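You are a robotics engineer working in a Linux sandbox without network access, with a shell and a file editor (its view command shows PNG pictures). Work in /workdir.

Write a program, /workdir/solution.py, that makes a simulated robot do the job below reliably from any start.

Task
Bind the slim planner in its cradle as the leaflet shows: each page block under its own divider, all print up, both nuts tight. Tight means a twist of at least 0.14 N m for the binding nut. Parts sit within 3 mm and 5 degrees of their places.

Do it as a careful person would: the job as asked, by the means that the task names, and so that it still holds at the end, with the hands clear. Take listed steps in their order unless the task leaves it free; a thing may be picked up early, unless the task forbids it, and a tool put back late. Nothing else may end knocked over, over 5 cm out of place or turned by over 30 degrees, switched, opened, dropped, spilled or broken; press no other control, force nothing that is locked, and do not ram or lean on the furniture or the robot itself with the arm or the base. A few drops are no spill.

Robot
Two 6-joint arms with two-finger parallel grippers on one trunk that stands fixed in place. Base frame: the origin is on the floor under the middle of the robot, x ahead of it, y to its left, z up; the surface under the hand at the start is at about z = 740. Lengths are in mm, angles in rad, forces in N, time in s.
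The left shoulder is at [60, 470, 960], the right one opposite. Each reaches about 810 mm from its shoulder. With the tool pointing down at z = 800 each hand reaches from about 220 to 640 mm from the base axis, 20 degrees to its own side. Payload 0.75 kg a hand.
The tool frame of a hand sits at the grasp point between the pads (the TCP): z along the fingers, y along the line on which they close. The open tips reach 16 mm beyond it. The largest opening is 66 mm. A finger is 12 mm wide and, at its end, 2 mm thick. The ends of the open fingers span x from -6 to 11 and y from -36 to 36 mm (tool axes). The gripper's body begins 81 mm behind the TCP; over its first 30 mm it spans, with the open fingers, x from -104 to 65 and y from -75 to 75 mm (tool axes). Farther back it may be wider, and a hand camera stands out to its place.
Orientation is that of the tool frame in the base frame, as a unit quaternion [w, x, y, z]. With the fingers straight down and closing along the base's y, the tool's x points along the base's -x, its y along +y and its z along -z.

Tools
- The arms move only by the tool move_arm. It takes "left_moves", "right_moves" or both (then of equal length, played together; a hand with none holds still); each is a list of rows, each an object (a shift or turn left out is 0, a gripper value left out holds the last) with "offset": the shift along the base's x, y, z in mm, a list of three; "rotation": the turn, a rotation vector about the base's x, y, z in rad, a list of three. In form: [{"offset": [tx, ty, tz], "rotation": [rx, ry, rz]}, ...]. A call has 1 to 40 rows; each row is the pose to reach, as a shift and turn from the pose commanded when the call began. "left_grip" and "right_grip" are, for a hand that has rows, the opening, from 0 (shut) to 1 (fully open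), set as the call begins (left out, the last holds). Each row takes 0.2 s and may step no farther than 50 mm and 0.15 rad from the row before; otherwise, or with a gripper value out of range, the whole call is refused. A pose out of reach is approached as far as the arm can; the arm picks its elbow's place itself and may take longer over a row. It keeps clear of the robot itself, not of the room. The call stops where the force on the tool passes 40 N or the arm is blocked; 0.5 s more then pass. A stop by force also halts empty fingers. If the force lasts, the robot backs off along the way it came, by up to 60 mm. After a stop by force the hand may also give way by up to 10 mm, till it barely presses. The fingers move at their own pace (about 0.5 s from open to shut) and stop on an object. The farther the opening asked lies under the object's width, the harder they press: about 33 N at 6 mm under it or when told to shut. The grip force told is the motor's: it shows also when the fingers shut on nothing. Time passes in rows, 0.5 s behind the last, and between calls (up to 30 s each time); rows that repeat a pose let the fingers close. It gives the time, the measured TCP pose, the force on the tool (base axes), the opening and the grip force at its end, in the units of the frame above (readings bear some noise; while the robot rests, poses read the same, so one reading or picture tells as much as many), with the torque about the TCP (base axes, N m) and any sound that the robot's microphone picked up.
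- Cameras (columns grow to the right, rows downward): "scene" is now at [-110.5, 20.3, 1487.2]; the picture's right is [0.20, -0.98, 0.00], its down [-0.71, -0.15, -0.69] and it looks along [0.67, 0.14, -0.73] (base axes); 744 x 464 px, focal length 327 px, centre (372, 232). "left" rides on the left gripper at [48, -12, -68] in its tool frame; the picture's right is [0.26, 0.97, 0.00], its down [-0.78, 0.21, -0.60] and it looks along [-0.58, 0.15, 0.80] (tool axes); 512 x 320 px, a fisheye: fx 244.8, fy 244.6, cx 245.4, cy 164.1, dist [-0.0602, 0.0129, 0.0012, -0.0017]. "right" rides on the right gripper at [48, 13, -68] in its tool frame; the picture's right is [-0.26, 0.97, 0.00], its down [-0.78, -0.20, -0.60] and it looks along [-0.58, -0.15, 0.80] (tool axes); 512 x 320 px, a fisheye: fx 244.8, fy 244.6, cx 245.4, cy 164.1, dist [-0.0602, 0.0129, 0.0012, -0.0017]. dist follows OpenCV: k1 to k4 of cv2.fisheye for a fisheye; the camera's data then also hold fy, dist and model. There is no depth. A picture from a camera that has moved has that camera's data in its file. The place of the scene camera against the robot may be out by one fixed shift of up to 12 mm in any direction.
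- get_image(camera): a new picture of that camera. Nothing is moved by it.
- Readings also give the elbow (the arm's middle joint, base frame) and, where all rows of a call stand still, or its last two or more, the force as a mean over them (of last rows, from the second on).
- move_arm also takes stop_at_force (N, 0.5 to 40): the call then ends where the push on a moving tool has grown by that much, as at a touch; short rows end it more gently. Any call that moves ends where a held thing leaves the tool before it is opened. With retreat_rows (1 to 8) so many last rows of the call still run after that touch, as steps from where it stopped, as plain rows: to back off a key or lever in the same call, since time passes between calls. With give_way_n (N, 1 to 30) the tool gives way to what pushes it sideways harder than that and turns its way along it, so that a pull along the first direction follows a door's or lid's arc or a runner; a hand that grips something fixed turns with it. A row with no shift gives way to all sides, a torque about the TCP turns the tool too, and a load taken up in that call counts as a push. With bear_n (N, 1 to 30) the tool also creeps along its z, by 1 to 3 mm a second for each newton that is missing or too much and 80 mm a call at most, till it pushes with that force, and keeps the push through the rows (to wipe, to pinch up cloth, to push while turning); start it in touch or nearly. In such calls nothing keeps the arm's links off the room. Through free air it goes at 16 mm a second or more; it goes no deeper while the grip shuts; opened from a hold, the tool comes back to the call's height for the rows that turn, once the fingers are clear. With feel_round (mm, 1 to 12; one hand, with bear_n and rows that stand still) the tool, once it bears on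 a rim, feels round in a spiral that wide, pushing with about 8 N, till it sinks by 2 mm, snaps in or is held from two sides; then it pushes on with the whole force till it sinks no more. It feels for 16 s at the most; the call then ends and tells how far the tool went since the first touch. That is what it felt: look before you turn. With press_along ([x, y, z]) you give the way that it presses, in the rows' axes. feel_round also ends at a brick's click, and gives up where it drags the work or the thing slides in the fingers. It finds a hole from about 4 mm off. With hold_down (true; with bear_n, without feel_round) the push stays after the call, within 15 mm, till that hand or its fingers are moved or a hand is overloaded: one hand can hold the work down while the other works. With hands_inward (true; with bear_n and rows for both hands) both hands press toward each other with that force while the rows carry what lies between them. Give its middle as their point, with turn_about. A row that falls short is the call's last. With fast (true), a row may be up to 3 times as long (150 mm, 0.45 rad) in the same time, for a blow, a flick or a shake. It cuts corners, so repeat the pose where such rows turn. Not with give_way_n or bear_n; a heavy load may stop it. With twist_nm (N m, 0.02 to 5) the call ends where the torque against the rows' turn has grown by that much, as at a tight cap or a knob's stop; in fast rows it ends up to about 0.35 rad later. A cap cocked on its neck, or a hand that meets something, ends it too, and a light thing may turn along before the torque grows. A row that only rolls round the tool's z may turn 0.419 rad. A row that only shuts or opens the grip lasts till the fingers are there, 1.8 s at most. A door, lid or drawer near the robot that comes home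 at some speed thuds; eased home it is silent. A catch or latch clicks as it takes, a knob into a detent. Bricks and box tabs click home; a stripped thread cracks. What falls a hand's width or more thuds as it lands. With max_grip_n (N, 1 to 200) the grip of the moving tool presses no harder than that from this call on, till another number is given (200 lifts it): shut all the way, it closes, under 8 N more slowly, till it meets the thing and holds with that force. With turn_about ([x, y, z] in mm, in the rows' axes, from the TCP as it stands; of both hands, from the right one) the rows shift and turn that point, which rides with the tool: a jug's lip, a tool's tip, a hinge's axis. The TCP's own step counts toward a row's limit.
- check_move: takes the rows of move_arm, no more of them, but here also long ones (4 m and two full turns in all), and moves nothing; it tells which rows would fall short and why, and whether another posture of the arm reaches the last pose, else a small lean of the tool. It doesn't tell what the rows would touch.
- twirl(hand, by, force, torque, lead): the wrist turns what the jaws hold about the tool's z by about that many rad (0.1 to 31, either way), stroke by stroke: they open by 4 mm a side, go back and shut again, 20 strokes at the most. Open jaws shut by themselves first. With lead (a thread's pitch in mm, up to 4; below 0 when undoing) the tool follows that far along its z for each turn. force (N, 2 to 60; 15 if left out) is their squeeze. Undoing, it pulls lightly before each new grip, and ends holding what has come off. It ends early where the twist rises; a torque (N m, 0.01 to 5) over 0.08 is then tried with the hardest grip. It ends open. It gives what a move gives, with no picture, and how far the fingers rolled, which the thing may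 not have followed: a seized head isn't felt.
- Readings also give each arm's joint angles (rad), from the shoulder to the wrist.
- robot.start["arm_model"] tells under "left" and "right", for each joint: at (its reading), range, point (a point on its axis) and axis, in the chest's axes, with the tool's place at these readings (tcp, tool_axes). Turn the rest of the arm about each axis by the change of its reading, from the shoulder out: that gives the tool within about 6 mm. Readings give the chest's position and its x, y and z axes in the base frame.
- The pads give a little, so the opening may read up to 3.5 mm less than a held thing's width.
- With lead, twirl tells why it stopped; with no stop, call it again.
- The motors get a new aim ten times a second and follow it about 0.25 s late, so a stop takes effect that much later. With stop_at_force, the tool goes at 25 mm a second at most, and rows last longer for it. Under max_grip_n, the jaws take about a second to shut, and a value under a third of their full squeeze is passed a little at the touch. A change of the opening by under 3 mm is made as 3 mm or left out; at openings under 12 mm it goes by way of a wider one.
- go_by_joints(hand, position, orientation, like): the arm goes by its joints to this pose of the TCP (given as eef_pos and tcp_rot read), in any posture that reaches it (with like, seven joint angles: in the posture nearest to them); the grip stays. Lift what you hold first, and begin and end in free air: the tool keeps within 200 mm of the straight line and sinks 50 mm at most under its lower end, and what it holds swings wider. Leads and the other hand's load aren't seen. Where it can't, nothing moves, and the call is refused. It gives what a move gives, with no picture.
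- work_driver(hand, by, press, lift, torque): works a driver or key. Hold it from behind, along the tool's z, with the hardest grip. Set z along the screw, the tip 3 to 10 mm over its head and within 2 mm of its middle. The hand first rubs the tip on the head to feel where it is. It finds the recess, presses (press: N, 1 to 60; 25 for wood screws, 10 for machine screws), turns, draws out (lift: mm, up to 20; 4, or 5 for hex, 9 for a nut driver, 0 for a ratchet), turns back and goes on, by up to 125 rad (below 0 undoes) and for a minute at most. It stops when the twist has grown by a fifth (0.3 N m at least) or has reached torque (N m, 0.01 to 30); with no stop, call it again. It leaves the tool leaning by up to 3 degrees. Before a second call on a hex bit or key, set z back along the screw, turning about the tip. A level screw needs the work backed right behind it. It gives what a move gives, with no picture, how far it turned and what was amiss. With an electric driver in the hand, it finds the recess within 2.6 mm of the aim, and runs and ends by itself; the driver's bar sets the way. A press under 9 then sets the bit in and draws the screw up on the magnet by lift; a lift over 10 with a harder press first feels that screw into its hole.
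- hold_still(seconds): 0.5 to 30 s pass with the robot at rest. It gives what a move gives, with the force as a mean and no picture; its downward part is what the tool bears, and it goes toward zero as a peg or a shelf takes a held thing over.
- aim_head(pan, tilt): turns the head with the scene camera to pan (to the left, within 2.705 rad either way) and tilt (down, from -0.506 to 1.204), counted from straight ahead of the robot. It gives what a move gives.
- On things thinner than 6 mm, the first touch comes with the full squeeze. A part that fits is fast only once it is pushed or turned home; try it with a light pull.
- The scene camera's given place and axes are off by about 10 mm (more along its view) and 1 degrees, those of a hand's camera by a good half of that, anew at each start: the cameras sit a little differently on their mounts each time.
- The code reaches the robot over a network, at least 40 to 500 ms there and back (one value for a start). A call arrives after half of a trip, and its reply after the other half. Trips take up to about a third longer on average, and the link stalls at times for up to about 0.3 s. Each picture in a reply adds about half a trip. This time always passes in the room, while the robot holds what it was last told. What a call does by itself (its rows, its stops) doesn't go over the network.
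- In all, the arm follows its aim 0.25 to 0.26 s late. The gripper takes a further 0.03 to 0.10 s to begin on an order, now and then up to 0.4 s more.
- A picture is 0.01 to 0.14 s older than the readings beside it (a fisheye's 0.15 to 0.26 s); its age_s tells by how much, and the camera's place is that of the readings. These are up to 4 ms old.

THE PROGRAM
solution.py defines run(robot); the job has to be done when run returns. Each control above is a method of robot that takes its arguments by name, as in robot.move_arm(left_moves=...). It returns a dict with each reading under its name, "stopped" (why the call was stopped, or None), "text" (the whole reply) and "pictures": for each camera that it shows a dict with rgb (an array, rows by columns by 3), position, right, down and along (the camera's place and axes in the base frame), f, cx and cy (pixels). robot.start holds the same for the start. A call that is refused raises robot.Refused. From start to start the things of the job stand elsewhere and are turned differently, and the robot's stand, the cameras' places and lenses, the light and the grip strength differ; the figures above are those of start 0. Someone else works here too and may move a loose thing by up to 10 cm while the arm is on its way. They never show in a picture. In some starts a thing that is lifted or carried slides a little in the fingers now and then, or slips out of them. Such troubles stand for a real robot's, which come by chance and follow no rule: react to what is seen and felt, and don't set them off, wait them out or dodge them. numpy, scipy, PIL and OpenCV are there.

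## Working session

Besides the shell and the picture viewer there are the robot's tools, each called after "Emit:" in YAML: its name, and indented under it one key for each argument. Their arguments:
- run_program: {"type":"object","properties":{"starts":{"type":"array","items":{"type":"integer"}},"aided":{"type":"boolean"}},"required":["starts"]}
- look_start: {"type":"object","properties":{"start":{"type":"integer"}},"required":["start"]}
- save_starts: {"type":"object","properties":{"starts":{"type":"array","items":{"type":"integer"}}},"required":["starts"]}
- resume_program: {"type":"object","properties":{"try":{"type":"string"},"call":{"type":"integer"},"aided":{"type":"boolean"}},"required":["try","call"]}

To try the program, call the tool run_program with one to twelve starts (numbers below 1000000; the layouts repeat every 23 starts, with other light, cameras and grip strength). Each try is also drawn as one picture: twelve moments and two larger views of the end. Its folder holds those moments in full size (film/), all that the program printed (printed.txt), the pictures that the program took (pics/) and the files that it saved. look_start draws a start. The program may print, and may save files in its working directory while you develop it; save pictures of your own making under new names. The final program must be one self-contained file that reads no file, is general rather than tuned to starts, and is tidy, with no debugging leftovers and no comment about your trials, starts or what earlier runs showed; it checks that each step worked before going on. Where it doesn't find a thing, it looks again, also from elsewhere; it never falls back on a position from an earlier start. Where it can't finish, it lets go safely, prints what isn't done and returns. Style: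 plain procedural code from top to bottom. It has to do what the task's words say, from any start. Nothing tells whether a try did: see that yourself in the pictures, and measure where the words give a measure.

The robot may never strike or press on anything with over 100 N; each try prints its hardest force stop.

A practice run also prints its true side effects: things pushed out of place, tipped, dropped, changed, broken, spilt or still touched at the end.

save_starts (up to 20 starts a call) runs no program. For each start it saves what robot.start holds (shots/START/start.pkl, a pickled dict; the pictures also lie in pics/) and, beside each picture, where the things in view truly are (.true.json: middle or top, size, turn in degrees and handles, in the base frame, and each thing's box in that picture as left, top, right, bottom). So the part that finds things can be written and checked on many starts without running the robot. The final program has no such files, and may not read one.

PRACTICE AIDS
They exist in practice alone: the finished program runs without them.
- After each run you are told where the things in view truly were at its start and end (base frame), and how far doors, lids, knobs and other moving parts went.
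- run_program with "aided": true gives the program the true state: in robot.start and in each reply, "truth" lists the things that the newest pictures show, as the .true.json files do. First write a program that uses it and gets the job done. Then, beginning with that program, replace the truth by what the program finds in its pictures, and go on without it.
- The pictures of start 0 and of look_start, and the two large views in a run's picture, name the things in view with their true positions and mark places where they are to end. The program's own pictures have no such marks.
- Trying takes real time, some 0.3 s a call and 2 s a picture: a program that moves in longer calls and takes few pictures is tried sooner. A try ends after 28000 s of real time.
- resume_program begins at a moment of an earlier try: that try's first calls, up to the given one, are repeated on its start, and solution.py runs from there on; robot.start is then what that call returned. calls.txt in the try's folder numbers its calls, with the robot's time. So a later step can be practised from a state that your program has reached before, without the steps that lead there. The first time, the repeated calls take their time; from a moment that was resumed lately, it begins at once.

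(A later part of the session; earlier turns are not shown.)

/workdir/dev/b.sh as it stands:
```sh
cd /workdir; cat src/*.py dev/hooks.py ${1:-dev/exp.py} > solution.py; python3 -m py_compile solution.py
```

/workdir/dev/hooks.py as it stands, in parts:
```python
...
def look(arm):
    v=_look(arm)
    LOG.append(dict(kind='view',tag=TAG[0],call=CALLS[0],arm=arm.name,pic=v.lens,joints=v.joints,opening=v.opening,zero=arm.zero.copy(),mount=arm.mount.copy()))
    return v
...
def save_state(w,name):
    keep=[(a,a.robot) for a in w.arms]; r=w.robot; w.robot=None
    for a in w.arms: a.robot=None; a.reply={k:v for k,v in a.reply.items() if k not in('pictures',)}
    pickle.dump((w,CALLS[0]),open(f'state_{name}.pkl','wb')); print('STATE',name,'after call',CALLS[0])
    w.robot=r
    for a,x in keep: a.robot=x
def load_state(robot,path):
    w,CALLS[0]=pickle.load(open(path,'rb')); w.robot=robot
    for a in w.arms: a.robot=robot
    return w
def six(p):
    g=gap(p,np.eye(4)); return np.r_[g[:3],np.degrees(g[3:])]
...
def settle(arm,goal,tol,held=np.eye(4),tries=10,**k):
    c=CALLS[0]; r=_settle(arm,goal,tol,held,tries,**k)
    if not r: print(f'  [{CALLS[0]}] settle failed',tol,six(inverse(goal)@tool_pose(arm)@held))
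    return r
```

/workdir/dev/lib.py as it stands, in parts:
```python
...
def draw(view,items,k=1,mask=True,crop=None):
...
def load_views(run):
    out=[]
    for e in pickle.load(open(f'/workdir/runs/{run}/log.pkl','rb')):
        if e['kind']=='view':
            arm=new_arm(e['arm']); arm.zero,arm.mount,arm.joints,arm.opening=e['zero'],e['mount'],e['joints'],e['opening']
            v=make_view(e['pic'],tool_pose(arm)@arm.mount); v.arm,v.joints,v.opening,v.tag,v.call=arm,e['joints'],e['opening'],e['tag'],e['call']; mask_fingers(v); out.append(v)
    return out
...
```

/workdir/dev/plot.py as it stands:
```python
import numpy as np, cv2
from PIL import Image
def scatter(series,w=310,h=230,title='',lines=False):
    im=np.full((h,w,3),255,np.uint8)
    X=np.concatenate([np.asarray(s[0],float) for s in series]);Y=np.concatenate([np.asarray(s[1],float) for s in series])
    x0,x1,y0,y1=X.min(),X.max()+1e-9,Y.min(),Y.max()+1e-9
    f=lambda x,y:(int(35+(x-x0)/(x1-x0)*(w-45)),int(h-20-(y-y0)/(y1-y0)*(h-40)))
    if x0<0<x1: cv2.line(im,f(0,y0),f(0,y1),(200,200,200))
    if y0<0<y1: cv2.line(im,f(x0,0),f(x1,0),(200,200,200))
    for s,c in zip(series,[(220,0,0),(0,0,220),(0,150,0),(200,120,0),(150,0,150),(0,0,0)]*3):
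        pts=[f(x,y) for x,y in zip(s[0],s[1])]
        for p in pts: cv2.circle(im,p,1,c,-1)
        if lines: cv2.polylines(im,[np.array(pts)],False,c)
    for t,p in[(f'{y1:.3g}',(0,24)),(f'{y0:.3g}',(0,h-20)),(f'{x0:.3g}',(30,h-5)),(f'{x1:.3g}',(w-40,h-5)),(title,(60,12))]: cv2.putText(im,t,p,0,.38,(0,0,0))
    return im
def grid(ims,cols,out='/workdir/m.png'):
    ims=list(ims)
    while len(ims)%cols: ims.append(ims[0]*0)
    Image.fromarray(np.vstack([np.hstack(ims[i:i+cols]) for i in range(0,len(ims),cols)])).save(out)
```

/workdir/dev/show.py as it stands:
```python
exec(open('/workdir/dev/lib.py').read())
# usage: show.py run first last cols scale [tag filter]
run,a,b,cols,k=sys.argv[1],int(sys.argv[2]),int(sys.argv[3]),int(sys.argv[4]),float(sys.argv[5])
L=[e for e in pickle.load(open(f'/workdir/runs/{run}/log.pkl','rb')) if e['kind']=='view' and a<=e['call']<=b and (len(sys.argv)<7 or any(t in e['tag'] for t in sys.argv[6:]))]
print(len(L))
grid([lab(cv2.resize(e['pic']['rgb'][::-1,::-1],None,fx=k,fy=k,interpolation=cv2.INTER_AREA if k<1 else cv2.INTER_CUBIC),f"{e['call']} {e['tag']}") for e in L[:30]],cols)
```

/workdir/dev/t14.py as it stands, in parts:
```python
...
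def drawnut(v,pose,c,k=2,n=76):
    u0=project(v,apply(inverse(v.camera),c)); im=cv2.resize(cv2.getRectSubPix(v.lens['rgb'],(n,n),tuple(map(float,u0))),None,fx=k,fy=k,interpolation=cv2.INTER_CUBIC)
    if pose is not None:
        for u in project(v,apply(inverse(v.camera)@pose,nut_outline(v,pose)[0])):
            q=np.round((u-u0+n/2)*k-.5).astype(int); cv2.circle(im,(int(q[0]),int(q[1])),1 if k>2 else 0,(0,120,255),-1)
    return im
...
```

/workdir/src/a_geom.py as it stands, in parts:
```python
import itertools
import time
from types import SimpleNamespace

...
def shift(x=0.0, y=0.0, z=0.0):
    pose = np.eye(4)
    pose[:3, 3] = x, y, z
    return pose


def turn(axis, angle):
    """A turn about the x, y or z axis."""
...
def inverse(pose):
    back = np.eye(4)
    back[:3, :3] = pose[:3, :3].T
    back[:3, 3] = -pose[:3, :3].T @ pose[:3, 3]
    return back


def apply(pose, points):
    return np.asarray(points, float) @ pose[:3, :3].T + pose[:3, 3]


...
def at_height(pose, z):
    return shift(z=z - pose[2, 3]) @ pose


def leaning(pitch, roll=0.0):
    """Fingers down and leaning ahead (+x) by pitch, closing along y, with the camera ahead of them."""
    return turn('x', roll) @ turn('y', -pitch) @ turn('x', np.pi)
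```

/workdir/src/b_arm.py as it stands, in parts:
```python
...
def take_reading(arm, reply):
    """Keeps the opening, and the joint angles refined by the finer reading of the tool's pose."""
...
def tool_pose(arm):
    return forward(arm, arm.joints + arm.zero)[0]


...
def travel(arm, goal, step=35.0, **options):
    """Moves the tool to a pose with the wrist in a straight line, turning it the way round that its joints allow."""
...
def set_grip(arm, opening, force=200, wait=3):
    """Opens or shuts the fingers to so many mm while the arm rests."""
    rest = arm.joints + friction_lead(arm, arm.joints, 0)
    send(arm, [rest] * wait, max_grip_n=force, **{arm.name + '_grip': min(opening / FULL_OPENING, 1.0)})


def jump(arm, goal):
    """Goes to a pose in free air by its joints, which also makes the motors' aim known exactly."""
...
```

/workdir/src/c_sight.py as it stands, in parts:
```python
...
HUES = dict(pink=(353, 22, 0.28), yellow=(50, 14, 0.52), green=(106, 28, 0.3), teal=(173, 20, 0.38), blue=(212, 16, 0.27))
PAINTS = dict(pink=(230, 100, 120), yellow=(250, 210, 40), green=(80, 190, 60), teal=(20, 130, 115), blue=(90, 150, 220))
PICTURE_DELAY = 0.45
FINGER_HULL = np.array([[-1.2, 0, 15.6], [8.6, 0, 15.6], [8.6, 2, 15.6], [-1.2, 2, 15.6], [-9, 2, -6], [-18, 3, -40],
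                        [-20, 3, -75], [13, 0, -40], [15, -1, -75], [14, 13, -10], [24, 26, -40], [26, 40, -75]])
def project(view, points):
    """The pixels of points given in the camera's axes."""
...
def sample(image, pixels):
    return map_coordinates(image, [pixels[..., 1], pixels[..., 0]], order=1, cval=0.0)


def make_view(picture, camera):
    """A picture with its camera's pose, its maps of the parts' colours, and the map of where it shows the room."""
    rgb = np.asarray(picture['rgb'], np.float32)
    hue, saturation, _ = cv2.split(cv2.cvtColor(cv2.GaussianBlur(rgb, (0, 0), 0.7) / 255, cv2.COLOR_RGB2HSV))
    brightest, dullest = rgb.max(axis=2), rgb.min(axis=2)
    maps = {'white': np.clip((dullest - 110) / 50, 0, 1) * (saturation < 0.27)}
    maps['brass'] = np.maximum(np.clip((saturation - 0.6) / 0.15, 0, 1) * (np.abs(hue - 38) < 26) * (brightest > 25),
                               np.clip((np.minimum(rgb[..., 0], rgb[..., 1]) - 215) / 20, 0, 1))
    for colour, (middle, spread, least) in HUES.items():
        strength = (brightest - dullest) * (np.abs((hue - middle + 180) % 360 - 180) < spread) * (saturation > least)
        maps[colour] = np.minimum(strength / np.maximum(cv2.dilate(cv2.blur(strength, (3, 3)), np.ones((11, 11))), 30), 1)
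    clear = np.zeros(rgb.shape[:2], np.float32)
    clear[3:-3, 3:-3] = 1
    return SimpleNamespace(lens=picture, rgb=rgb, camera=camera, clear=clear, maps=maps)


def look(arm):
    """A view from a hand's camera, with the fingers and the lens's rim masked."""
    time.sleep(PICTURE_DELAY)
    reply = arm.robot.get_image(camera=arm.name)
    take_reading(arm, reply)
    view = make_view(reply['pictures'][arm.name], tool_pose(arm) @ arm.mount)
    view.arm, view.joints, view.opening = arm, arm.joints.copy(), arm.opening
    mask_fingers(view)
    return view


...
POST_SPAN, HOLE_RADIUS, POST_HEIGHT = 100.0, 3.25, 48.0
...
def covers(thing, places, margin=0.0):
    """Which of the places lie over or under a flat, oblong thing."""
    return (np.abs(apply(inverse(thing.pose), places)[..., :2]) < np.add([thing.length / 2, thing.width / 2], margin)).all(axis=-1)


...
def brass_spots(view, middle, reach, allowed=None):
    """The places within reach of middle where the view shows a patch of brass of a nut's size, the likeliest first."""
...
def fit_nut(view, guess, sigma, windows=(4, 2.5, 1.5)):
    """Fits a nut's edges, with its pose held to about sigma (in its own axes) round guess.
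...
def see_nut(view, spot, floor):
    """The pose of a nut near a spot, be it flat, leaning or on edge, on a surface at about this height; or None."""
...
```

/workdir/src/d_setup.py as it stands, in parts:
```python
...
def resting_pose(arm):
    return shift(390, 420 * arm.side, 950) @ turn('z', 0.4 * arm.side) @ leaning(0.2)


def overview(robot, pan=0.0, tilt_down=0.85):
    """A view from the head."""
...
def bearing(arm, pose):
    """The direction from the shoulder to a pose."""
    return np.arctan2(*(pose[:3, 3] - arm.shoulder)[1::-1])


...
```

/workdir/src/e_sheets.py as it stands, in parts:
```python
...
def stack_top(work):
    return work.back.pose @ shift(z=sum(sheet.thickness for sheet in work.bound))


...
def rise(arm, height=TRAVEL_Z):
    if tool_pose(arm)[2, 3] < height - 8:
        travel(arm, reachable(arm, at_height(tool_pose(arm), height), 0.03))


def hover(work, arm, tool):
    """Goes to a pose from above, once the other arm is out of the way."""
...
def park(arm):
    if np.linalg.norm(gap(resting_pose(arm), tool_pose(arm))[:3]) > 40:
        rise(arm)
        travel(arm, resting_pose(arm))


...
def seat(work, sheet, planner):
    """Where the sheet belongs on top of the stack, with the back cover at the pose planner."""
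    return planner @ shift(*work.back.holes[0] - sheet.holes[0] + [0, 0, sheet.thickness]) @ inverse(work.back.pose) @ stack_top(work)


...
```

View /workdir/m.png

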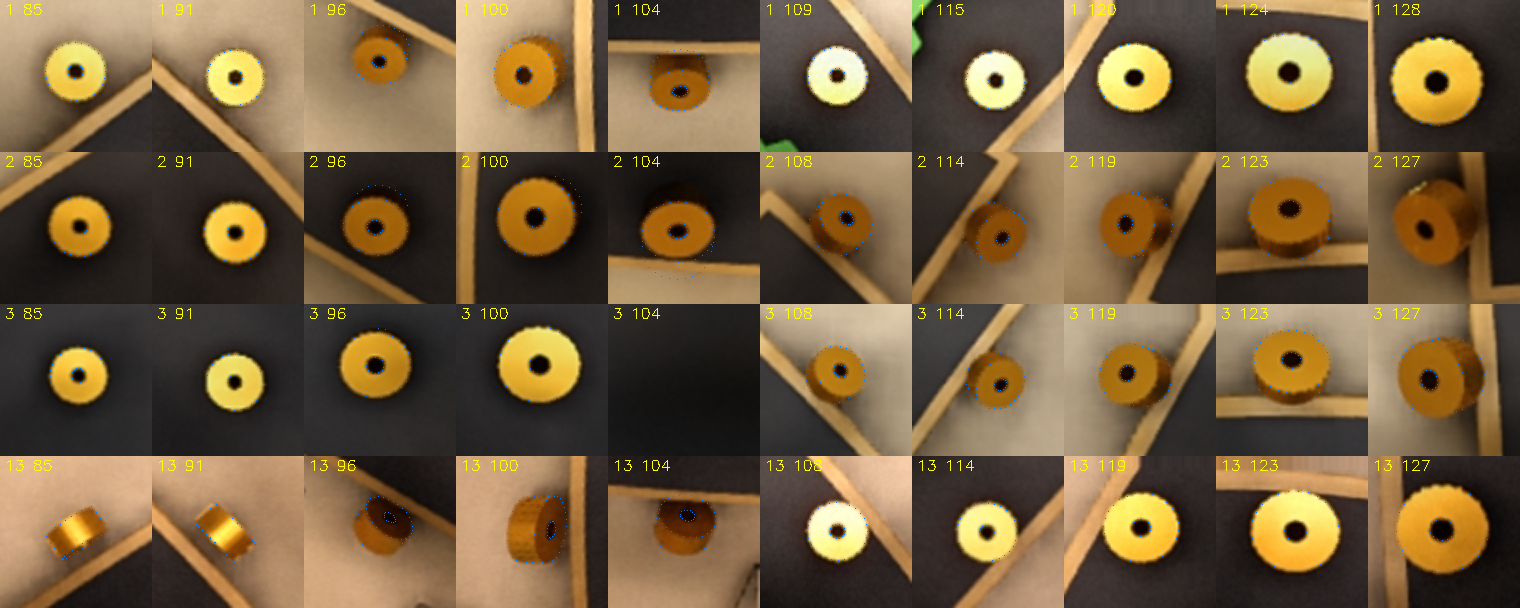

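```bash
cd /workdir; cat >> dev/hooks.py <<'EOF'
def resume(robot,path):
    w=load_state(robot,path)
    for a in w.arms: take_reading(a,robot.start)
    return w
def crop_log(tag): TAG[0]=tag
EOF
cat > dev/exp.py <<'EOF'
def main(robot):
    print(robot.start.keys())
    w=resume(robot,'/workdir/runs/013_start0/state_s7.pkl'); L,R=w.arms
    front=w.loose.pop(); front.pose=seat(w,front,w.back.pose); w.bound.append(front)
    CALLS[0]=465
    for a in w.arms: jump(a,resting_pose(a))
    r=robot.get_image(camera='left'); print(r.keys()); print(r['text'][:600])
    print(six(w.back.pose),six(stack_top(w)),six(L.planner),six(R.planner))
    posts=[w.back.pose@shift(*h+[0,0,POST_HEIGHT]) for h in w.back.holes]
    # settling test + side views of the posts
    for p in posts:
        t=at_height(p,p[2,3]+25)@turn('z',bearing(L,p)+np.pi)@leaning(-0.55)@shift(0,0,-13)
        hover(w,L,t); j=L.joints.copy(); TAG[0]='side'; look(L); print('creep',(L.joints-j)*1000)
        t=shift(z=-18)@t; travel(L,t); j=L.joints.copy(); look(L); print('creep',(L.joints-j)*1000)
        rise(L)
    park(L)
    for p in posts:
        t=at_height(p,p[2,3]+25)@turn('z',bearing(R,p)-0.45)@leaning(0.62)@shift(0,0,-13)
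        hover(w,R,t); j=R.joints.copy(); TAG[0]='top'; look(R); print('creep',(R.joints-j)*1000)
        t=shift(z=-18)@t; travel(R,t); look(R)
        rise(R)
    for t in robot.truth: print(t)
    save_state(w,'a')
EOF
sh dev/b.sh
```

```text
(no output)
```

Emit:
resume_program:
  try: "013_start0"
  call: 465
  aided: true

```text
start 0: the program ran to its end; ended at 639 s after 6 calls; force stops 0; side effects: none; picture: runs/015_start0/film.png
truly, at the start (base frame, mm): page block middle [480.0, -207.0, 760.0], turned -90.0 degrees; tab divider middle [480.0, 299.0, 758.0], turned -90.0 degrees; page block middle [622.0, 270.0, 760.0], turned 0.0 degrees; tab divider middle [480.0, -121.0, 758.0], turned -90.0 degrees; page block middle [480.0, 213.0, 760.0], turned -90.0 degrees; tab divider middle [480.0, -301.0, 758.0], turned -90.0 degrees; page block middle [622.0, 80.0, 760.0], turned 0.0 degrees; tab divider middle [480.0, 119.0, 758.0], turned -90.0 degrees; planner front cover middle [625.0, -110.0, 758.0], turned 0.0 degrees; binding nut middle [674.0, -305.0, 754.0], turned 144.0 degrees; binding nut middle [579.0, -237.0, 754.0], turned -172.0 degrees; planner back cover middle [485.0, 0.0, 788.0], turned -90.0 degrees; binding board middle [525.0, 0.0, 753.0], turned -90.0 degrees
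truly, at the end (base frame, mm): page block middle [484.0, 5.0, 769.0], turned -90.0 degrees; tab divider middle [485.0, 1.0, 774.0], turned -90.0 degrees; page block middle [485.0, 5.0, 778.0], turned -90.0 degrees; tab divider middle [484.0, 1.0, 782.0], turned -90.0 degrees; page block middle [484.0, 4.0, 787.0], turned -90.0 degrees; tab divider middle [485.0, 0.0, 791.0], turned -90.0 degrees; page block middle [485.0, 4.0, 796.0], turned -90.0 degrees; tab divider middle [485.0, 1.0, 800.0], turned -90.0 degrees; planner front cover middle [485.0, 1.0, 805.0], turned -90.0 degrees; binding nut middle [674.0, -305.0, 754.0], turned 144.0 degrees; binding nut middle [579.0, -237.0, 754.0], turned -172.0 degrees; planner back cover middle [485.0, 1.0, 788.0], turned -90.0 degrees; binding board middle [525.0, 0.0, 753.0], turned -90.0 degrees; planner leaflet middle [803.0, 11.0, 873.0], turned -89.0 degrees; caddy middle [335.0, -730.0, 757.0], turned -90.0 degrees; burnisher middle [185.0, -690.0, 752.0], turned -86.0 degrees
dict_keys(['stopped', 'text', 'time_s', 'left_eef_pos', 'left_tcp_rot', 'left_wrist_force', 'left_wrist_torque', 'left_grip_width', 'left_grasp_force', 'left_joint angles', 'left_elbow', 'right_eef_pos', 'right_tcp_rot', 'right_wrist_force', 'right_wrist_torque', 'right_grip_width', 'right_grasp_force', 'right_joint angles', 'right_elbow', "left joints allow a turn about the tool's z of", 'chest position', 'chest axes', 'head pan, tilt', 'truth', 'pictures', 'arm_model'])
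dict_keys(['stopped', 'text', 'taken', 'truth', 'pictures'])
taken
[478.23   1.02 768.55   0.     0.     0.24] [478.23   1.02 807.55   0.     0.     0.24] [478.18   1.35 768.95   0.     0.     0.2 ] [477.94   0.8  769.05   0.     0.     0.12]
Traceback (most recent call last):
  File "solution.py", line 1158, in run
    try: main(robot)
         ~~~~^^^^^^^
  File "solution.py", line 1200, in main
    hover(w,L,t); j=L.joints.copy(); TAG[0]='side'; look(L); print('creep',(L.joints-j)*1000)
                                                    ~~~~^^^
  File "solution.py", line 1125, in look
    v=_look(arm)
  File "solution.py", line 315, in look
    take_reading(arm, reply)
    ~~~~~~~~~~~~^^^^^^^^^^^^
  File "solution.py", line 146, in take_reading
    joints = np.delete(reply[arm.name + '_joint angles'], 2)
                       ~~~~~^^^^^^^^^^^^^^^^^^^^^^^^^^^^
KeyError: 'left_joint angles'
```

```bash
cd /workdir; python3 - <<'EOF'
p='src/c_sight.py'; s=open(p).read()
s=s.replace("""    time.sleep(PICTURE_DELAY)
    reply = arm.robot.get_image(camera=arm.name)
    take_reading(arm, reply)
    view = make_view(reply['pictures'][arm.name], tool_pose(arm) @ arm.mount)
""","""    take_reading(arm, arm.robot.hold_still(seconds=0.5))
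    view = make_view(arm.robot.get_image(camera=arm.name)['pictures'][arm.name], tool_pose(arm) @ arm.mount)
""").replace("PICTURE_DELAY = 0.45\n","").replace('"""A view from a hand\'s camera, with','"""A view from a hand\'s camera once that has come to rest, with')
open(p,'w').write(s)
p='src/a_geom.py'; s=open(p).read(); s=s.replace("import time\n","",1); open(p,'w').write(s)
EOF
sh dev/b.sh
```

```text
(no output)
```

Emit:
resume_program:
  try: "013_start0"
  call: 465
  aided: true

```text
start 0: the program ran to its end; ended at 677 s after 36 calls; force stops 0; side effects: none; picture: runs/016_start0/film.png
truly, at the start (base frame, mm): page block middle [480.0, -207.0, 760.0], turned -90.0 degrees; tab divider middle [480.0, 299.0, 758.0], turned -90.0 degrees; page block middle [622.0, 270.0, 760.0], turned 0.0 degrees; tab divider middle [480.0, -121.0, 758.0], turned -90.0 degrees; page block middle [480.0, 213.0, 760.0], turned -90.0 degrees; tab divider middle [480.0, -301.0, 758.0], turned -90.0 degrees; page block middle [622.0, 80.0, 760.0], turned 0.0 degrees; tab divider middle [480.0, 119.0, 758.0], turned -90.0 degrees; planner front cover middle [625.0, -110.0, 758.0], turned 0.0 degrees; binding nut middle [674.0, -305.0, 754.0], turned 144.0 degrees; binding nut middle [579.0, -237.0, 754.0], turned -172.0 degrees; planner back cover middle [485.0, 0.0, 788.0], turned -90.0 degrees; binding board middle [525.0, 0.0, 753.0], turned -90.0 degrees
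truly, at the end (base frame, mm): page block middle [484.0, 5.0, 769.0], turned -90.0 degrees; tab divider middle [485.0, 1.0, 774.0], turned -90.0 degrees; page block middle [485.0, 5.0, 778.0], turned -90.0 degrees; tab divider middle [484.0, 1.0, 782.0], turned -90.0 degrees; page block middle [484.0, 4.0, 787.0], turned -90.0 degrees; tab divider middle [485.0, 0.0, 791.0], turned -90.0 degrees; page block middle [485.0, 4.0, 796.0], turned -90.0 degrees; tab divider middle [485.0, 1.0, 800.0], turned -90.0 degrees; planner front cover middle [485.0, 1.0, 805.0], turned -90.0 degrees; binding nut middle [579.0, -237.0, 754.0], turned -172.0 degrees; planner back cover middle [485.0, 1.0, 788.0], turned -90.0 degrees; binding board middle [525.0, 0.0, 753.0], turned -90.0 degrees; planner leaflet middle [803.0, 11.0, 873.0], turned -89.0 degrees
el'])
dict_keys(['stopped', 'text', 'taken', 'truth', 'pictures'])
taken
[478.23   1.02 768.55   0.     0.     0.24] [478.23   1.02 807.55   0.     0.     0.24] [478.18   1.35 768.95   0.     0.     0.2 ] [477.94   0.8  769.05   0.     0.     0.12]
creep [-0.27  1.3   3.67  0.4  -2.59  0.26]
creep [ 0.29  1.27  2.87  0.07 -3.96  0.11]
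creep [ 0.26  1.04  0.9   0.19 -1.03  0.39]
creep [ 0.17  1.48  0.53  1.53 -1.33 -1.18]
creep [-0.04  1.49  1.83 -2.25 -3.32  1.48]
creep [-0.33  1.5   1.26 -0.49 -1.81 -0.74]
{'name': 'page block', 'centre': [484.0, 5.0, 769.0], 'size': [51.0, 148.0, 7.0], 'yaw': -90.0, 'tilt': 0, 'foot_top_z': [766.0, 773.0]}
{'name': 'tab divider', 'centre': [485.0, 1.0, 774.0], 'size': [59.0, 148.0, 2.0], 'yaw': -90.0, 'tilt': 0, 'foot_top_z': [773.0, 775.0]}
{'name': 'page block', 'centre': [485.0, 5.0, 778.0], 'size': [51.0, 148.0, 7.0], 'yaw': -90.0, 'tilt': 0, 'foot_top_z': [775.0, 782.0]}
{'name': 'tab divider', 'centre': [484.0, 1.0, 782.0], 'size': [59.0, 148.0, 2.0], 'yaw': -90.0, 'tilt': 0, 'foot_top_z': [781.0, 783.0]}
{'name': 'page block', 'centre': [484.0, 4.0, 787.0], 'size': [51.0, 148.0, 7.0], 'yaw': -90.0, 'tilt': 0, 'foot_top_z': [783.0, 790.0]}
{'name': 'tab divider', 'centre': [485.0, 0.0, 791.0], 'size': [59.0, 148.0, 2.0], 'yaw': -90.0, 'tilt': 0, 'foot_top_z': [790.0, 792.0]}
{'name': 'page block', 'centre': [485.0, 4.0, 796.0], 'size': [51.0, 148.0, 7.0], 'yaw': -90.0, 'tilt': 0, 'foot_top_z': [792.0, 799.0]}
{'name': 'tab divider', 'centre': [485.0, 1.0, 800.0], 'size': [59.0, 148.0, 2.0], 'yaw': -90.0, 'tilt': 0, 'foot_top_z': [799.0, 801.0]}
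{'name': 'planner front cover', 'centre': [485.0, 1.0, 805.0], 'size': [60.0, 156.0, 3.0], 'yaw': -90.0, 'tilt': 6, 'foot_top_z': [800.0, 810.0]}
{'name': 'binding nut', 'centre': [674.0, -305.0, 754.0], 'size': [20.0, 20.0, 10.0], 'yaw': 144.0, 'tilt': 0, 'foot_top_z': [749.0, 759.0]}
{'name': 'binding nut', 'centre': [579.0, -237.0, 754.0], 'size': [20.0, 20.0, 10.0], 'yaw': -172.0, 'tilt': 0, 'foot_top_z': [749.0, 759.0]}
{'name': 'planner back cover', 'centre': [485.0, 1.0, 788.0], 'size': [60.0, 156.0, 51.0], 'yaw': -90.0, 'tilt': 0, 'foot_top_z': [763.0, 814.0]}
{'name': 'binding board', 'centre': [525.0, 0.0, 753.0], 'size': [760.0, 300.0, 27.0], 'yaw': -90.0, 'tilt': 0, 'foot_top_z': [740.0, 767.0]}
{'name': 'planner leaflet', 'centre': [803.0, 11.0, 873.0], 'size': [420.0, 193.0, 265.0], 'yaw': -89.0, 'tilt': 0, 'foot_top_z': [740.0, 1005.0]}
STATE a after call 501
```

```bash
cd /workdir; python3 dev/show.py 016_start0 0 999 4 0.75
```

```text
8
```

View /workdir/m.png

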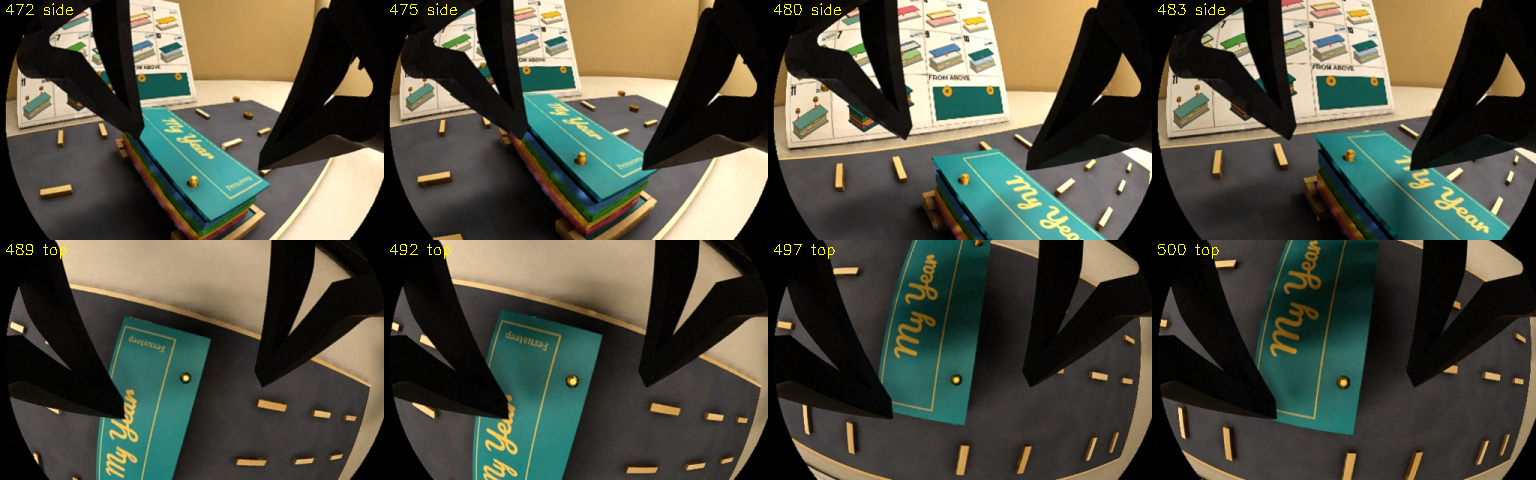

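```bash
cd /workdir; cat > dev/t15.py <<'EOF'
exec(open('/workdir/dev/lib.py').read())
w,_=pickle.load(open('/workdir/runs/016_start0/state_a.pkl','rb'))
posts=[w.back.pose@shift(*h+[0,0,POST_HEIGHT]) for h in w.back.holes]
ims=[]
for v,i in zip(load_views('016_start0'),(0,0,1,1,0,0,1,1)):
    u=project(v,apply(inverse(v.camera),posts[i][:3,3]))
    im=cv2.resize(cv2.getRectSubPix(v.lens['rgb'],(48,48),tuple(map(float,u))),None,fx=7,fy=7,interpolation=cv2.INTER_CUBIC)[::-1,::-1].copy()
    cv2.circle(im,(168,168),2,(255,0,0),-1); ims.append(im)
grid(ims,4)
EOF
python3 dev/t15.py
```

```text
(no output)
```

View /workdir/m.png

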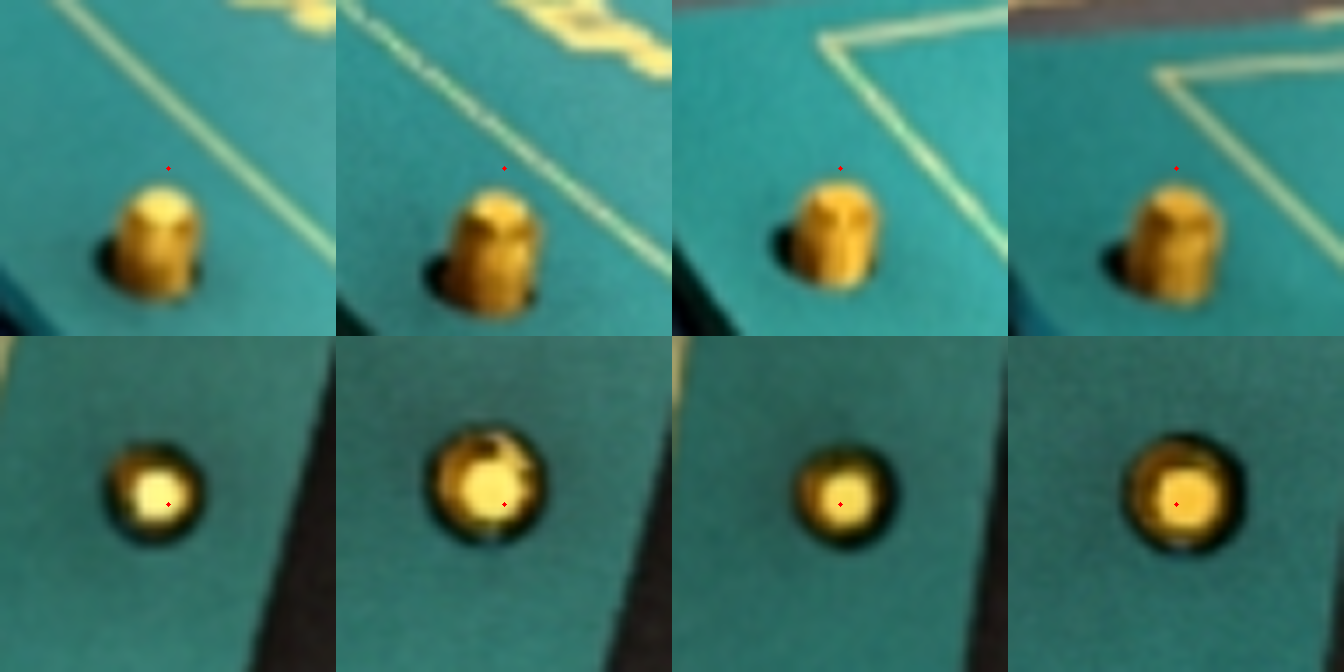

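```bash
cd /workdir; cat >> dev/hooks.py <<'EOF'
def tr(robot,*names):
    for t in robot.truth or []:
        if any(n in t['name'] for n in names): print('   TRUE',{k:v for k,v in t.items() if k not in('size',)})
EOF
cat > dev/exp.py <<'EOF'
NUT_AT=np.array([2,0,13.5])
def see_tip(v,post):
    x,y=np.meshgrid(*[np.arange(-5,5.01,.1)]*2,indexing='ij')
    im=sample(v.rgb[...,0],project(v,apply(inverse(v.camera)@post,np.stack([x,y,0*x],-1))))
    m=im>0.5*(im.max()+120)
    return post@shift(x[m].mean(),y[m].mean())
def main(robot):
    w=resume(robot,'/workdir/runs/016_start0/state_a.pkl'); L,R=w.arms
    posts=[w.back.pose@shift(*h+[0,0,POST_HEIGHT-2]) for h in w.back.holes]
    top=stack_top(w)
    t=top@shift(0,21,8)@turn('z',bearing(L,top)+np.pi)@leaning(-0.3)@shift(-3.7,0,-16)
    hover(w,L,shift(z=20)@t); set_grip(L,0)
    for z in (0,-4,-8,-12,-16,-20):
        travel(L,shift(z=z)@t); TAG[0]='press'; look(L); print(z+8,six(inverse(t)@tool_pose(L))[:3],apply(tool_pose(L),[3.7,0,16]),L.reply['left_wrist_force']); 
    tr(robot,'cover'); rise(L); set_grip(L,66)
    nut=shift(573,-237,756)
    grip=turn('z',bearing(R,nut)-0.45)@leaning(0.62)@shift(*-NUT_AT)
    set_grip(R,40)
    hover(w,R,shift(z=35)@nut@grip); TAG[0]='nut'
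    for z in (15,0):
        v=look(R); p=see_nut(v,brass_spots(v,nut[:3,3],30)[0],w.board.pose[2,3]); print('nut',six(p)); nut=shift(p[0,3],p[1,3],755)
        travel(R,shift(z=z)@nut@grip); settle(R,shift(z=z)@nut@grip,(.7,1,.015,.03))
    look(R); set_grip(R,0,14,6); print(R.opening); look(R); tr(robot,'nut')
    held=inverse(tool_pose(R))@nut
    rise(R); v=look(R); tr(robot,'nut'); f=fit_nut(v,tool_pose(R)@held,[2,2,2,.1,.1,.001]); print(six(inverse(tool_pose(R)@held)@f.pose),f.share); held=inverse(tool_pose(R))@f.pose
    post=posts[0]
    grip=turn('z',bearing(R,post)-0.45)@leaning(0.62)@shift(*-NUT_AT)
    goal=shift(*post[:3,3])@grip; TAG[0]='post'
    back=shift(*(-25*goal[:3,0]*[1,1,0]))
    hover(w,R,back@shift(z=12)@goal); v=look(R); post=see_tip(v,post); print('tip',six(post))
    held=shift(*held[:3,3])@inverse(grip@shift(*NUT_AT))@shift(0,0,0)
    goal=shift(*post[:3,3])
    for z in (10,):
        travel(R,shift(z=z)@goal@inverse(held)); print(settle(R,shift(z=z)@goal,(.4,2,.015,.03),held,20,on_arc=True)); look(R); print(six(inverse(goal)@tool_pose(R)@held)); tr(robot,'nut')
    w.held,w.post,w.posts=held,post,posts
    save_state(w,'b')
    for z in (5,2,-1,-4):
        travel(R,shift(z=z)@goal@inverse(held)); look(R); print(z,six(inverse(goal)@tool_pose(R)@held)); tr(robot,'nut')
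    set_grip(R,34); look(R); tr(robot,'nut'); rise(R); look(R); tr(robot,'nut','cover')
    save_state(w,'c')
EOF
sh dev/b.sh
```

```text
(no output)
```

Emit:
resume_program:
  try: "016_start0"
  call: 501
  aided: true

```text
start 0: the program ran to its end; ended at 718 s after 30 calls; force stops 0; side effects: none; picture: runs/017_start0/film.png
truly, at the start (base frame, mm): page block middle [480.0, -207.0, 760.0], turned -90.0 degrees; tab divider middle [480.0, 299.0, 758.0], turned -90.0 degrees; page block middle [622.0, 270.0, 760.0], turned 0.0 degrees; tab divider middle [480.0, -121.0, 758.0], turned -90.0 degrees; page block middle [480.0, 213.0, 760.0], turned -90.0 degrees; tab divider middle [480.0, -301.0, 758.0], turned -90.0 degrees; page block middle [622.0, 80.0, 760.0], turned 0.0 degrees; tab divider middle [480.0, 119.0, 758.0], turned -90.0 degrees; planner front cover middle [625.0, -110.0, 758.0], turned 0.0 degrees; binding nut middle [674.0, -305.0, 754.0], turned 144.0 degrees; binding nut middle [579.0, -237.0, 754.0], turned -172.0 degrees; planner back cover middle [485.0, 0.0, 788.0], turned -90.0 degrees; binding board middle [525.0, 0.0, 753.0], turned -90.0 degrees
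truly, at the end (base frame, mm): page block middle [485.0, 4.0, 769.0], turned -90.0 degrees; tab divider middle [485.0, 0.0, 774.0], turned -90.0 degrees; page block middle [486.0, 4.0, 778.0], turned -90.0 degrees; tab divider middle [485.0, 0.0, 782.0], turned -90.0 degrees; page block middle [485.0, 3.0, 787.0], turned -90.0 degrees; tab divider middle [485.0, 0.0, 791.0], turned -90.0 degrees; page block middle [485.0, 4.0, 796.0], turned -90.0 degrees; planner front cover middle [486.0, 0.0, 803.0], turned -90.0 degrees; binding nut middle [674.0, -305.0, 754.0], turned 144.0 degrees; binding board middle [525.0, 0.0, 753.0], turned -90.0 degrees; planner back cover middle [486.0, 0.0, 788.0], turned -90.0 degrees; planner leaflet middle [803.0, 11.0, 873.0], turned -89.0 degrees
8 [0.34 0.01 2.07] [478.34  21.8  813.47] [0.9, -0.3, 2.6]
4 [1.32 0.94 4.53] [478.91  22.64 810.83] [1.0, -1.1, 1.1]
0 [1.55 0.66 8.41] [479.34  21.72 807.06] [0.4, 0.9, 7.7]
-4 [1.39 0.72 8.56] [479.49  21.54 806.96] [-3.3, 3.9, 8.8]
-8 [0.36 0.65 9.18] [480.32  20.57 806.69] [-0.1, 0.0, 14.6]
-12 [-0.97  0.71  9.61] [481.43  19.45 806.69] [0.2, -0.9, 15.8]
   TRUE {'name': 'planner front cover', 'centre': [486.0, 0.0, 802.0], 'yaw': -90.0, 'tilt': 0, 'foot_top_z': [801.0, 804.0]}
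   TRUE {'name': 'planner back cover', 'centre': [486.0, 0.0, 788.0], 'yaw': -90.0, 'tilt': 0, 'foot_top_z': [763.0, 814.0]}
Traceback (most recent call last):
  File "solution.py", line 1154, in run
    try: main(robot)
         ~~~~^^^^^^^
  File "solution.py", line 1207, in main
    v=look(R); p=see_nut(v,brass_spots(v,nut[:3,3],30)[0],w.board.pose[2,3]); print('nut',six(p)); nut=shift(p[0,3],p[1,3],755)
                           ~~~~~~~~~~~~~~~~~~~~~~~~~~~^^^
IndexError: index 0 is out of bounds for axis 0 with size 0
```

```bash
cd /workdir; python3 dev/show.py 017_start0 515 999 3 1
```

```text
4
```

View /workdir/m.png

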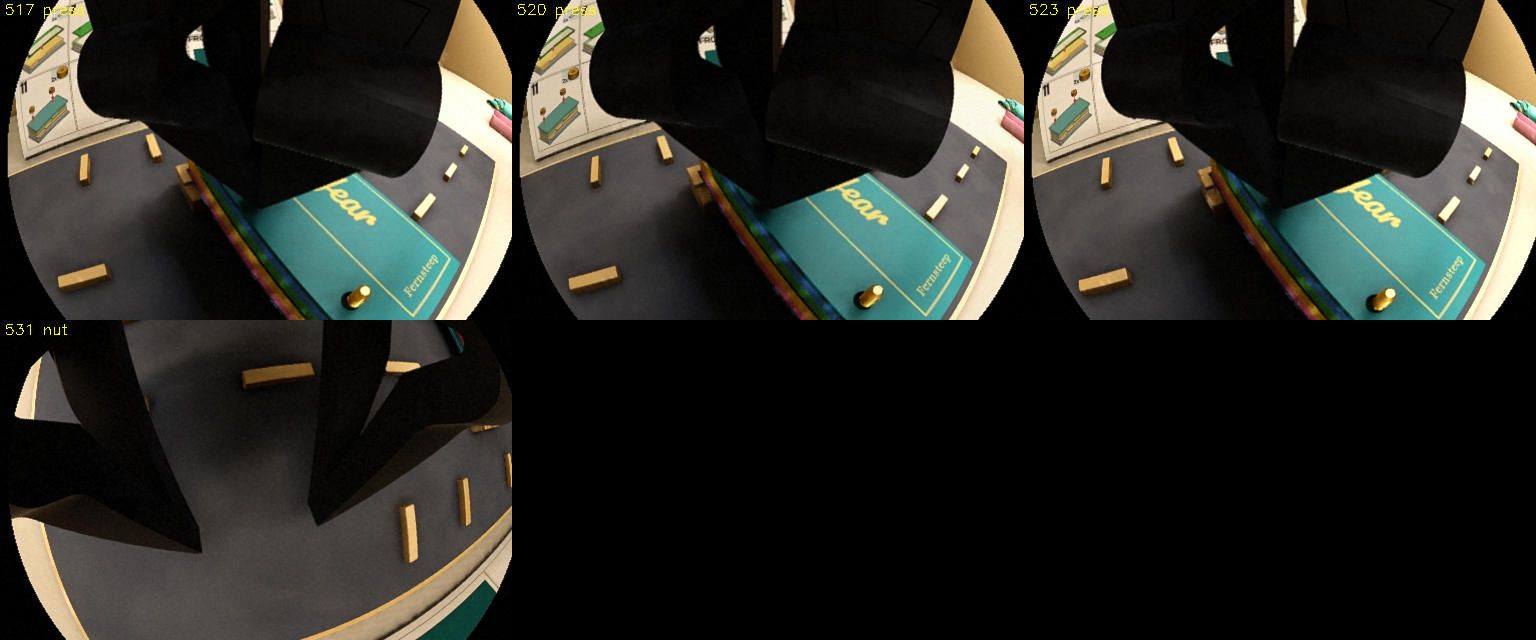

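```bash
cd /workdir; python3 - <<'EOF'
s=open('dev/exp.py').read()
a=s.index("    t=top@shift(0,21,8)"); b=s.index("    nut=shift(573")
s=s[:a]+"""    CALLS[0]=531
    for a in w.arms: jump(a,resting_pose(a))
    v=overview(robot); v.camera=w.head_fix@v.camera; tr(robot,'nut')
    spots=brass_spots(v,at_height(w.board.pose,755)[:3,3],450,lambda p:covers(w.board,p,60)); print(spots)
"""+s[b:]
s=s.replace("nut=shift(573,-237,756)","nut=shift(*min([t for t in robot.truth if 'nut' in t['name']],key=lambda t:t['centre'][0])['centre'])@shift(-6,0,1)")
open('dev/exp.py','w').write(s)
EOF
sh dev/b.sh
```

```text
(no output)
```

Emit:
resume_program:
  try: "017_start0"
  call: 531
  aided: true

```text
start 0: the program ran to its end; ended at 735 s after 13 calls; force stops 0; side effects: none; picture: runs/018_start0/film.png
truly, at the start (base frame, mm): page block middle [480.0, -207.0, 760.0], turned -90.0 degrees; tab divider middle [480.0, 299.0, 758.0], turned -90.0 degrees; page block middle [622.0, 270.0, 760.0], turned 0.0 degrees; tab divider middle [480.0, -121.0, 758.0], turned -90.0 degrees; page block middle [480.0, 213.0, 760.0], turned -90.0 degrees; tab divider middle [480.0, -301.0, 758.0], turned -90.0 degrees; page block middle [622.0, 80.0, 760.0], turned 0.0 degrees; tab divider middle [480.0, 119.0, 758.0], turned -90.0 degrees; planner front cover middle [625.0, -110.0, 758.0], turned 0.0 degrees; binding nut middle [674.0, -305.0, 754.0], turned 144.0 degrees; binding nut middle [579.0, -237.0, 754.0], turned -172.0 degrees; planner back cover middle [485.0, 0.0, 788.0], turned -90.0 degrees; binding board middle [525.0, 0.0, 753.0], turned -90.0 degrees
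truly, at the end (base frame, mm): page block middle [485.0, 4.0, 769.0], turned -90.0 degrees; tab divider middle [485.0, 0.0, 774.0], turned -90.0 degrees; page block middle [486.0, 4.0, 778.0], turned -90.0 degrees; tab divider middle [485.0, 0.0, 782.0], turned -90.0 degrees; page block middle [485.0, 3.0, 787.0], turned -90.0 degrees; tab divider middle [485.0, 0.0, 791.0], turned -90.0 degrees; page block middle [485.0, 4.0, 796.0], turned -90.0 degrees; tab divider middle [485.0, 0.0, 800.0], turned -90.0 degrees; planner front cover middle [486.0, 0.0, 803.0], turned -90.0 degrees; binding nut middle [674.0, -305.0, 754.0], turned 144.0 degrees; binding nut middle [561.0, -291.0, 754.0], turned -172.0 degrees; binding board middle [525.0, 0.0, 753.0], turned -90.0 degrees; planner back cover middle [486.0, 0.0, 788.0], turned -90.0 degrees; planner leaflet middle [803.0, 11.0, 873.0], turned -89.0 degrees
   TRUE {'name': 'binding nut', 'centre': [674.0, -305.0, 754.0], 'yaw': 144.0, 'tilt': 0, 'foot_top_z': [749.0, 759.0]}
   TRUE {'name': 'binding nut', 'centre': [561.0, -291.0, 754.0], 'yaw': -172.0, 'tilt': 0, 'foot_top_z': [749.0, 759.0]}
[[ 674.68 -315.11  755.  ]
 [ 556.68 -301.11  755.  ]
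 [ 394.68  -23.11  755.  ]
 [ 394.68   22.89  755.  ]
 [ 730.68   86.89  755.  ]
 [ 420.68   26.89  755.  ]]
nut [ 554.42 -290.23  757.59   -0.      0.     -0.  ]
Traceback (most recent call last):
  File "solution.py", line 1154, in run
    try: main(robot)
         ~~~~^^^^^^^
  File "solution.py", line 1206, in main
    v=look(R); p=see_nut(v,brass_spots(v,nut[:3,3],30)[0],w.board.pose[2,3]); print('nut',six(p)); nut=shift(p[0,3],p[1,3],755)
                                                                                          ~~~^^^
  File "solution.py", line 1148, in six
    g=gap(p,np.eye(4)); return np.r_[g[:3],np.degrees(g[3:])]
  File "solution.py", line 54, in gap
    rotation = Rotation.from_matrix(goal[:3, :3] @ pose[:3, :3].T).as_rotvec()
                                    ~~~~^^^^^^^^
TypeError: 'NoneType' object is not subscriptable
```

```bash
cd /workdir; cat > dev/t16.py <<'EOF'
exec(open('/workdir/dev/t14.py').read().split("if __name__")[0])
ims=[]
for v in load_views('018_start0'):
    p=np.array([554.4,-290,755]); spots=brass_spots(v,p,30); print(spots)
    def DEBUG(f,sc):
        print(np.round(sc,2),[round(x.share,2) for x in f],f[0].pose[:3,3])
        ims.append(drawnut(v,f[0].pose,p,3,120))
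    pose=see_nut(v,spots[0],753)
    ims.append(draw(v,[])); ims.append(np.dstack([np.uint8(v.maps['brass']*255)]*3))
ims=[cv2.resize(i,(512,360)) for i in ims]
grid(ims,3)
EOF
python3 dev/t16.py
```

```text
[[ 554.4 -290.   755. ]
 [ 504.4 -288.   755. ]]
[2.03 1.85 1.87 1.85 1.03 0.79 1.01 0.61 0.61 0.73] [np.float64(1.0), np.float64(1.0), np.float64(1.0), np.float64(1.0), np.float64(0.43), np.float64(0.3), np.float64(0.42), np.float64(0.26), np.float64(0.26), np.float64(0.24)] [ 554.4  -290.24  757.7 ]
[[ 504.4 -292.   755. ]
 [ 552.4 -292.   755. ]]
[0.57 0.54 0.5  0.44 0.45 0.47 0.45 0.46 0.46 0.39] [np.float64(0.16), np.float64(0.16), np.float64(0.15), np.float64(0.12), np.float64(0.09), np.float64(0.3), np.float64(0.13), np.float64(0.2), np.float64(0.2), np.float64(0.17)] [ 504.34 -291.69  757.21]
```

View /workdir/m.png

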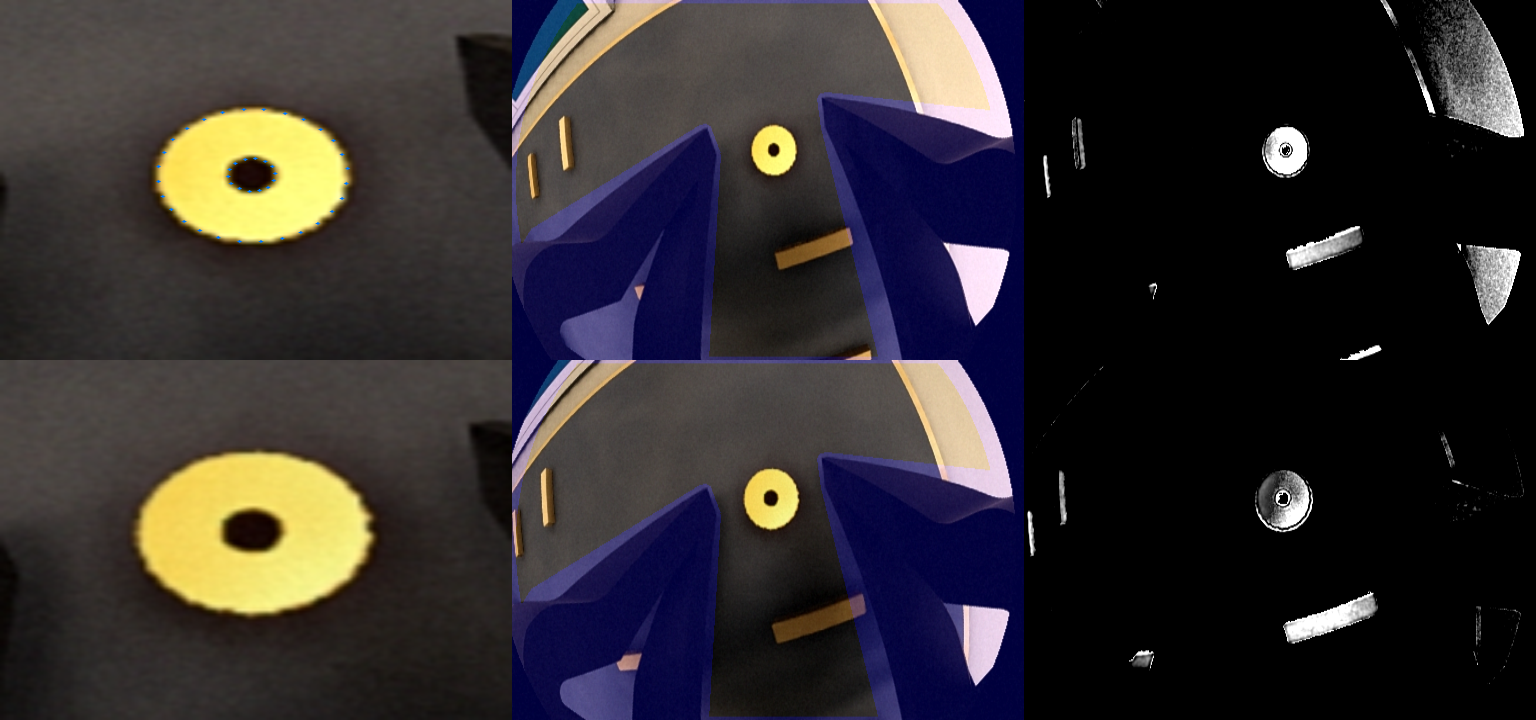

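```bash
cd /workdir; python3 - <<'EOF'
p='src/c_sight.py'; s=open(p).read()
a=s.index("    maps['brass'] ="); b=s.index("    for colour, (middle, spread, least) in HUES")
s=s[:a]+"""    deep = np.clip((saturation - 0.62) / 0.15, 0, 1) * (np.abs(hue - 38) < 26) * (brightest > 25)
    shining = np.clip((hue - 41) / 4, 0, 1) * (hue < 70) * (saturation > 0.3) * (brightest > 170)
    maps['brass'] = np.max([deep, shining, np.clip((rgb[..., :2].min(axis=2) - 225) / 15, 0, 1)], axis=0)
"""+s[b:]
open(p,'w').write(s)
EOF
python3 dev/t16.py; python3 dev/t14.py | cut -c1-120 | sed 's/np.float64//g' | awk 'NR%3==0'; sh dev/b.sh
```

```text
[[ 554.4 -290.   755. ]
 [ 556.4 -290.   755. ]
 [ 504.4 -288.   755. ]]
[2.07 1.96 1.97 1.96 1.02 1.07 1.06 0.74 0.74 0.78] [np.float64(1.0), np.float64(1.0), np.float64(1.0), np.float64(1.0), np.float64(0.37), np.float64(0.42), np.float64(0.4), np.float64(0.24), np.float64(0.24), np.float64(0.26)] [ 554.41 -290.24  757.67]
[[ 554.4 -290.   755. ]
 [ 556.4 -290.   755. ]
 [ 504.4 -292.   755. ]]
[2.07 1.97 1.97 1.87 1.   0.99 1.06 0.82 0.82 0.55] [np.float64(1.0), np.float64(1.0), np.float64(1.0), np.float64(0.91), np.float64(0.36), np.float64(0.34), np.float64(0.41), np.float64(0.26), np.float64(0.26), np.float64(0.15)] [ 554.45 -290.41  757.12]
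1 96 0.0 1 [-5.5, -3.0, -5.3, 0, -13] [(1.93), (1.93), (0.86)] 0.22
1 109 0.0 2 [0.1, -0.5, 3.1, 0, -62] [(2.04), (2.04), (1.0)] 0.19
1 124 0.0 1 [0.9, -1.6, 0.6, 0, -74] [(2.0), (2.0), (1.0)] 0.19
2 91 0.0 1 [0.9, -2.5, 2.5, 0, 2] [(2.02), (2.02), (1.0)] 0.19
2 104 0.0 1 [-1.8, -2.2, -1.2, 0, -136] [(1.53), (1.53), (0.76)] 0.2
2 119 34.0 1 [0.1, -1.6, -2.8, 34, -88] [(1.75), (1.17), (0.92)] 0.19
3 85 0.0 1 [0.9, -1.9, -0.2, 0, 5] [(2.03), (2.03), (1.0)] 0.2
3 100 0.0 1 [-1.7, -4.2, -4.3, 0, 132] [(2.08), (2.08), (1.0)] 0.2
3 114 32.0 1 [1.3, -2.3, -3.4, 32, -89] [(1.9), (1.38), (0.93)] 0.18
3 127 32.0 1 [-0.4, -0.8, -3.0, 32, -92] [(1.86), (1.31), (0.9)] 0.19
13 96 90.0 1 [-2.5, -0.3, -0.8, 91, 0] [(1.7), (0.93), (0.95)] 0.21
13 108 0.0 1 [0.0, -0.6, 0.7, 0, -11] [(2.03), (2.03), (1.0)] 0.22
13 123 0.0 1 [-0.6, -0.6, -0.6, 0, 37] [(2.05), (2.05), (1.0)] 0.22
```

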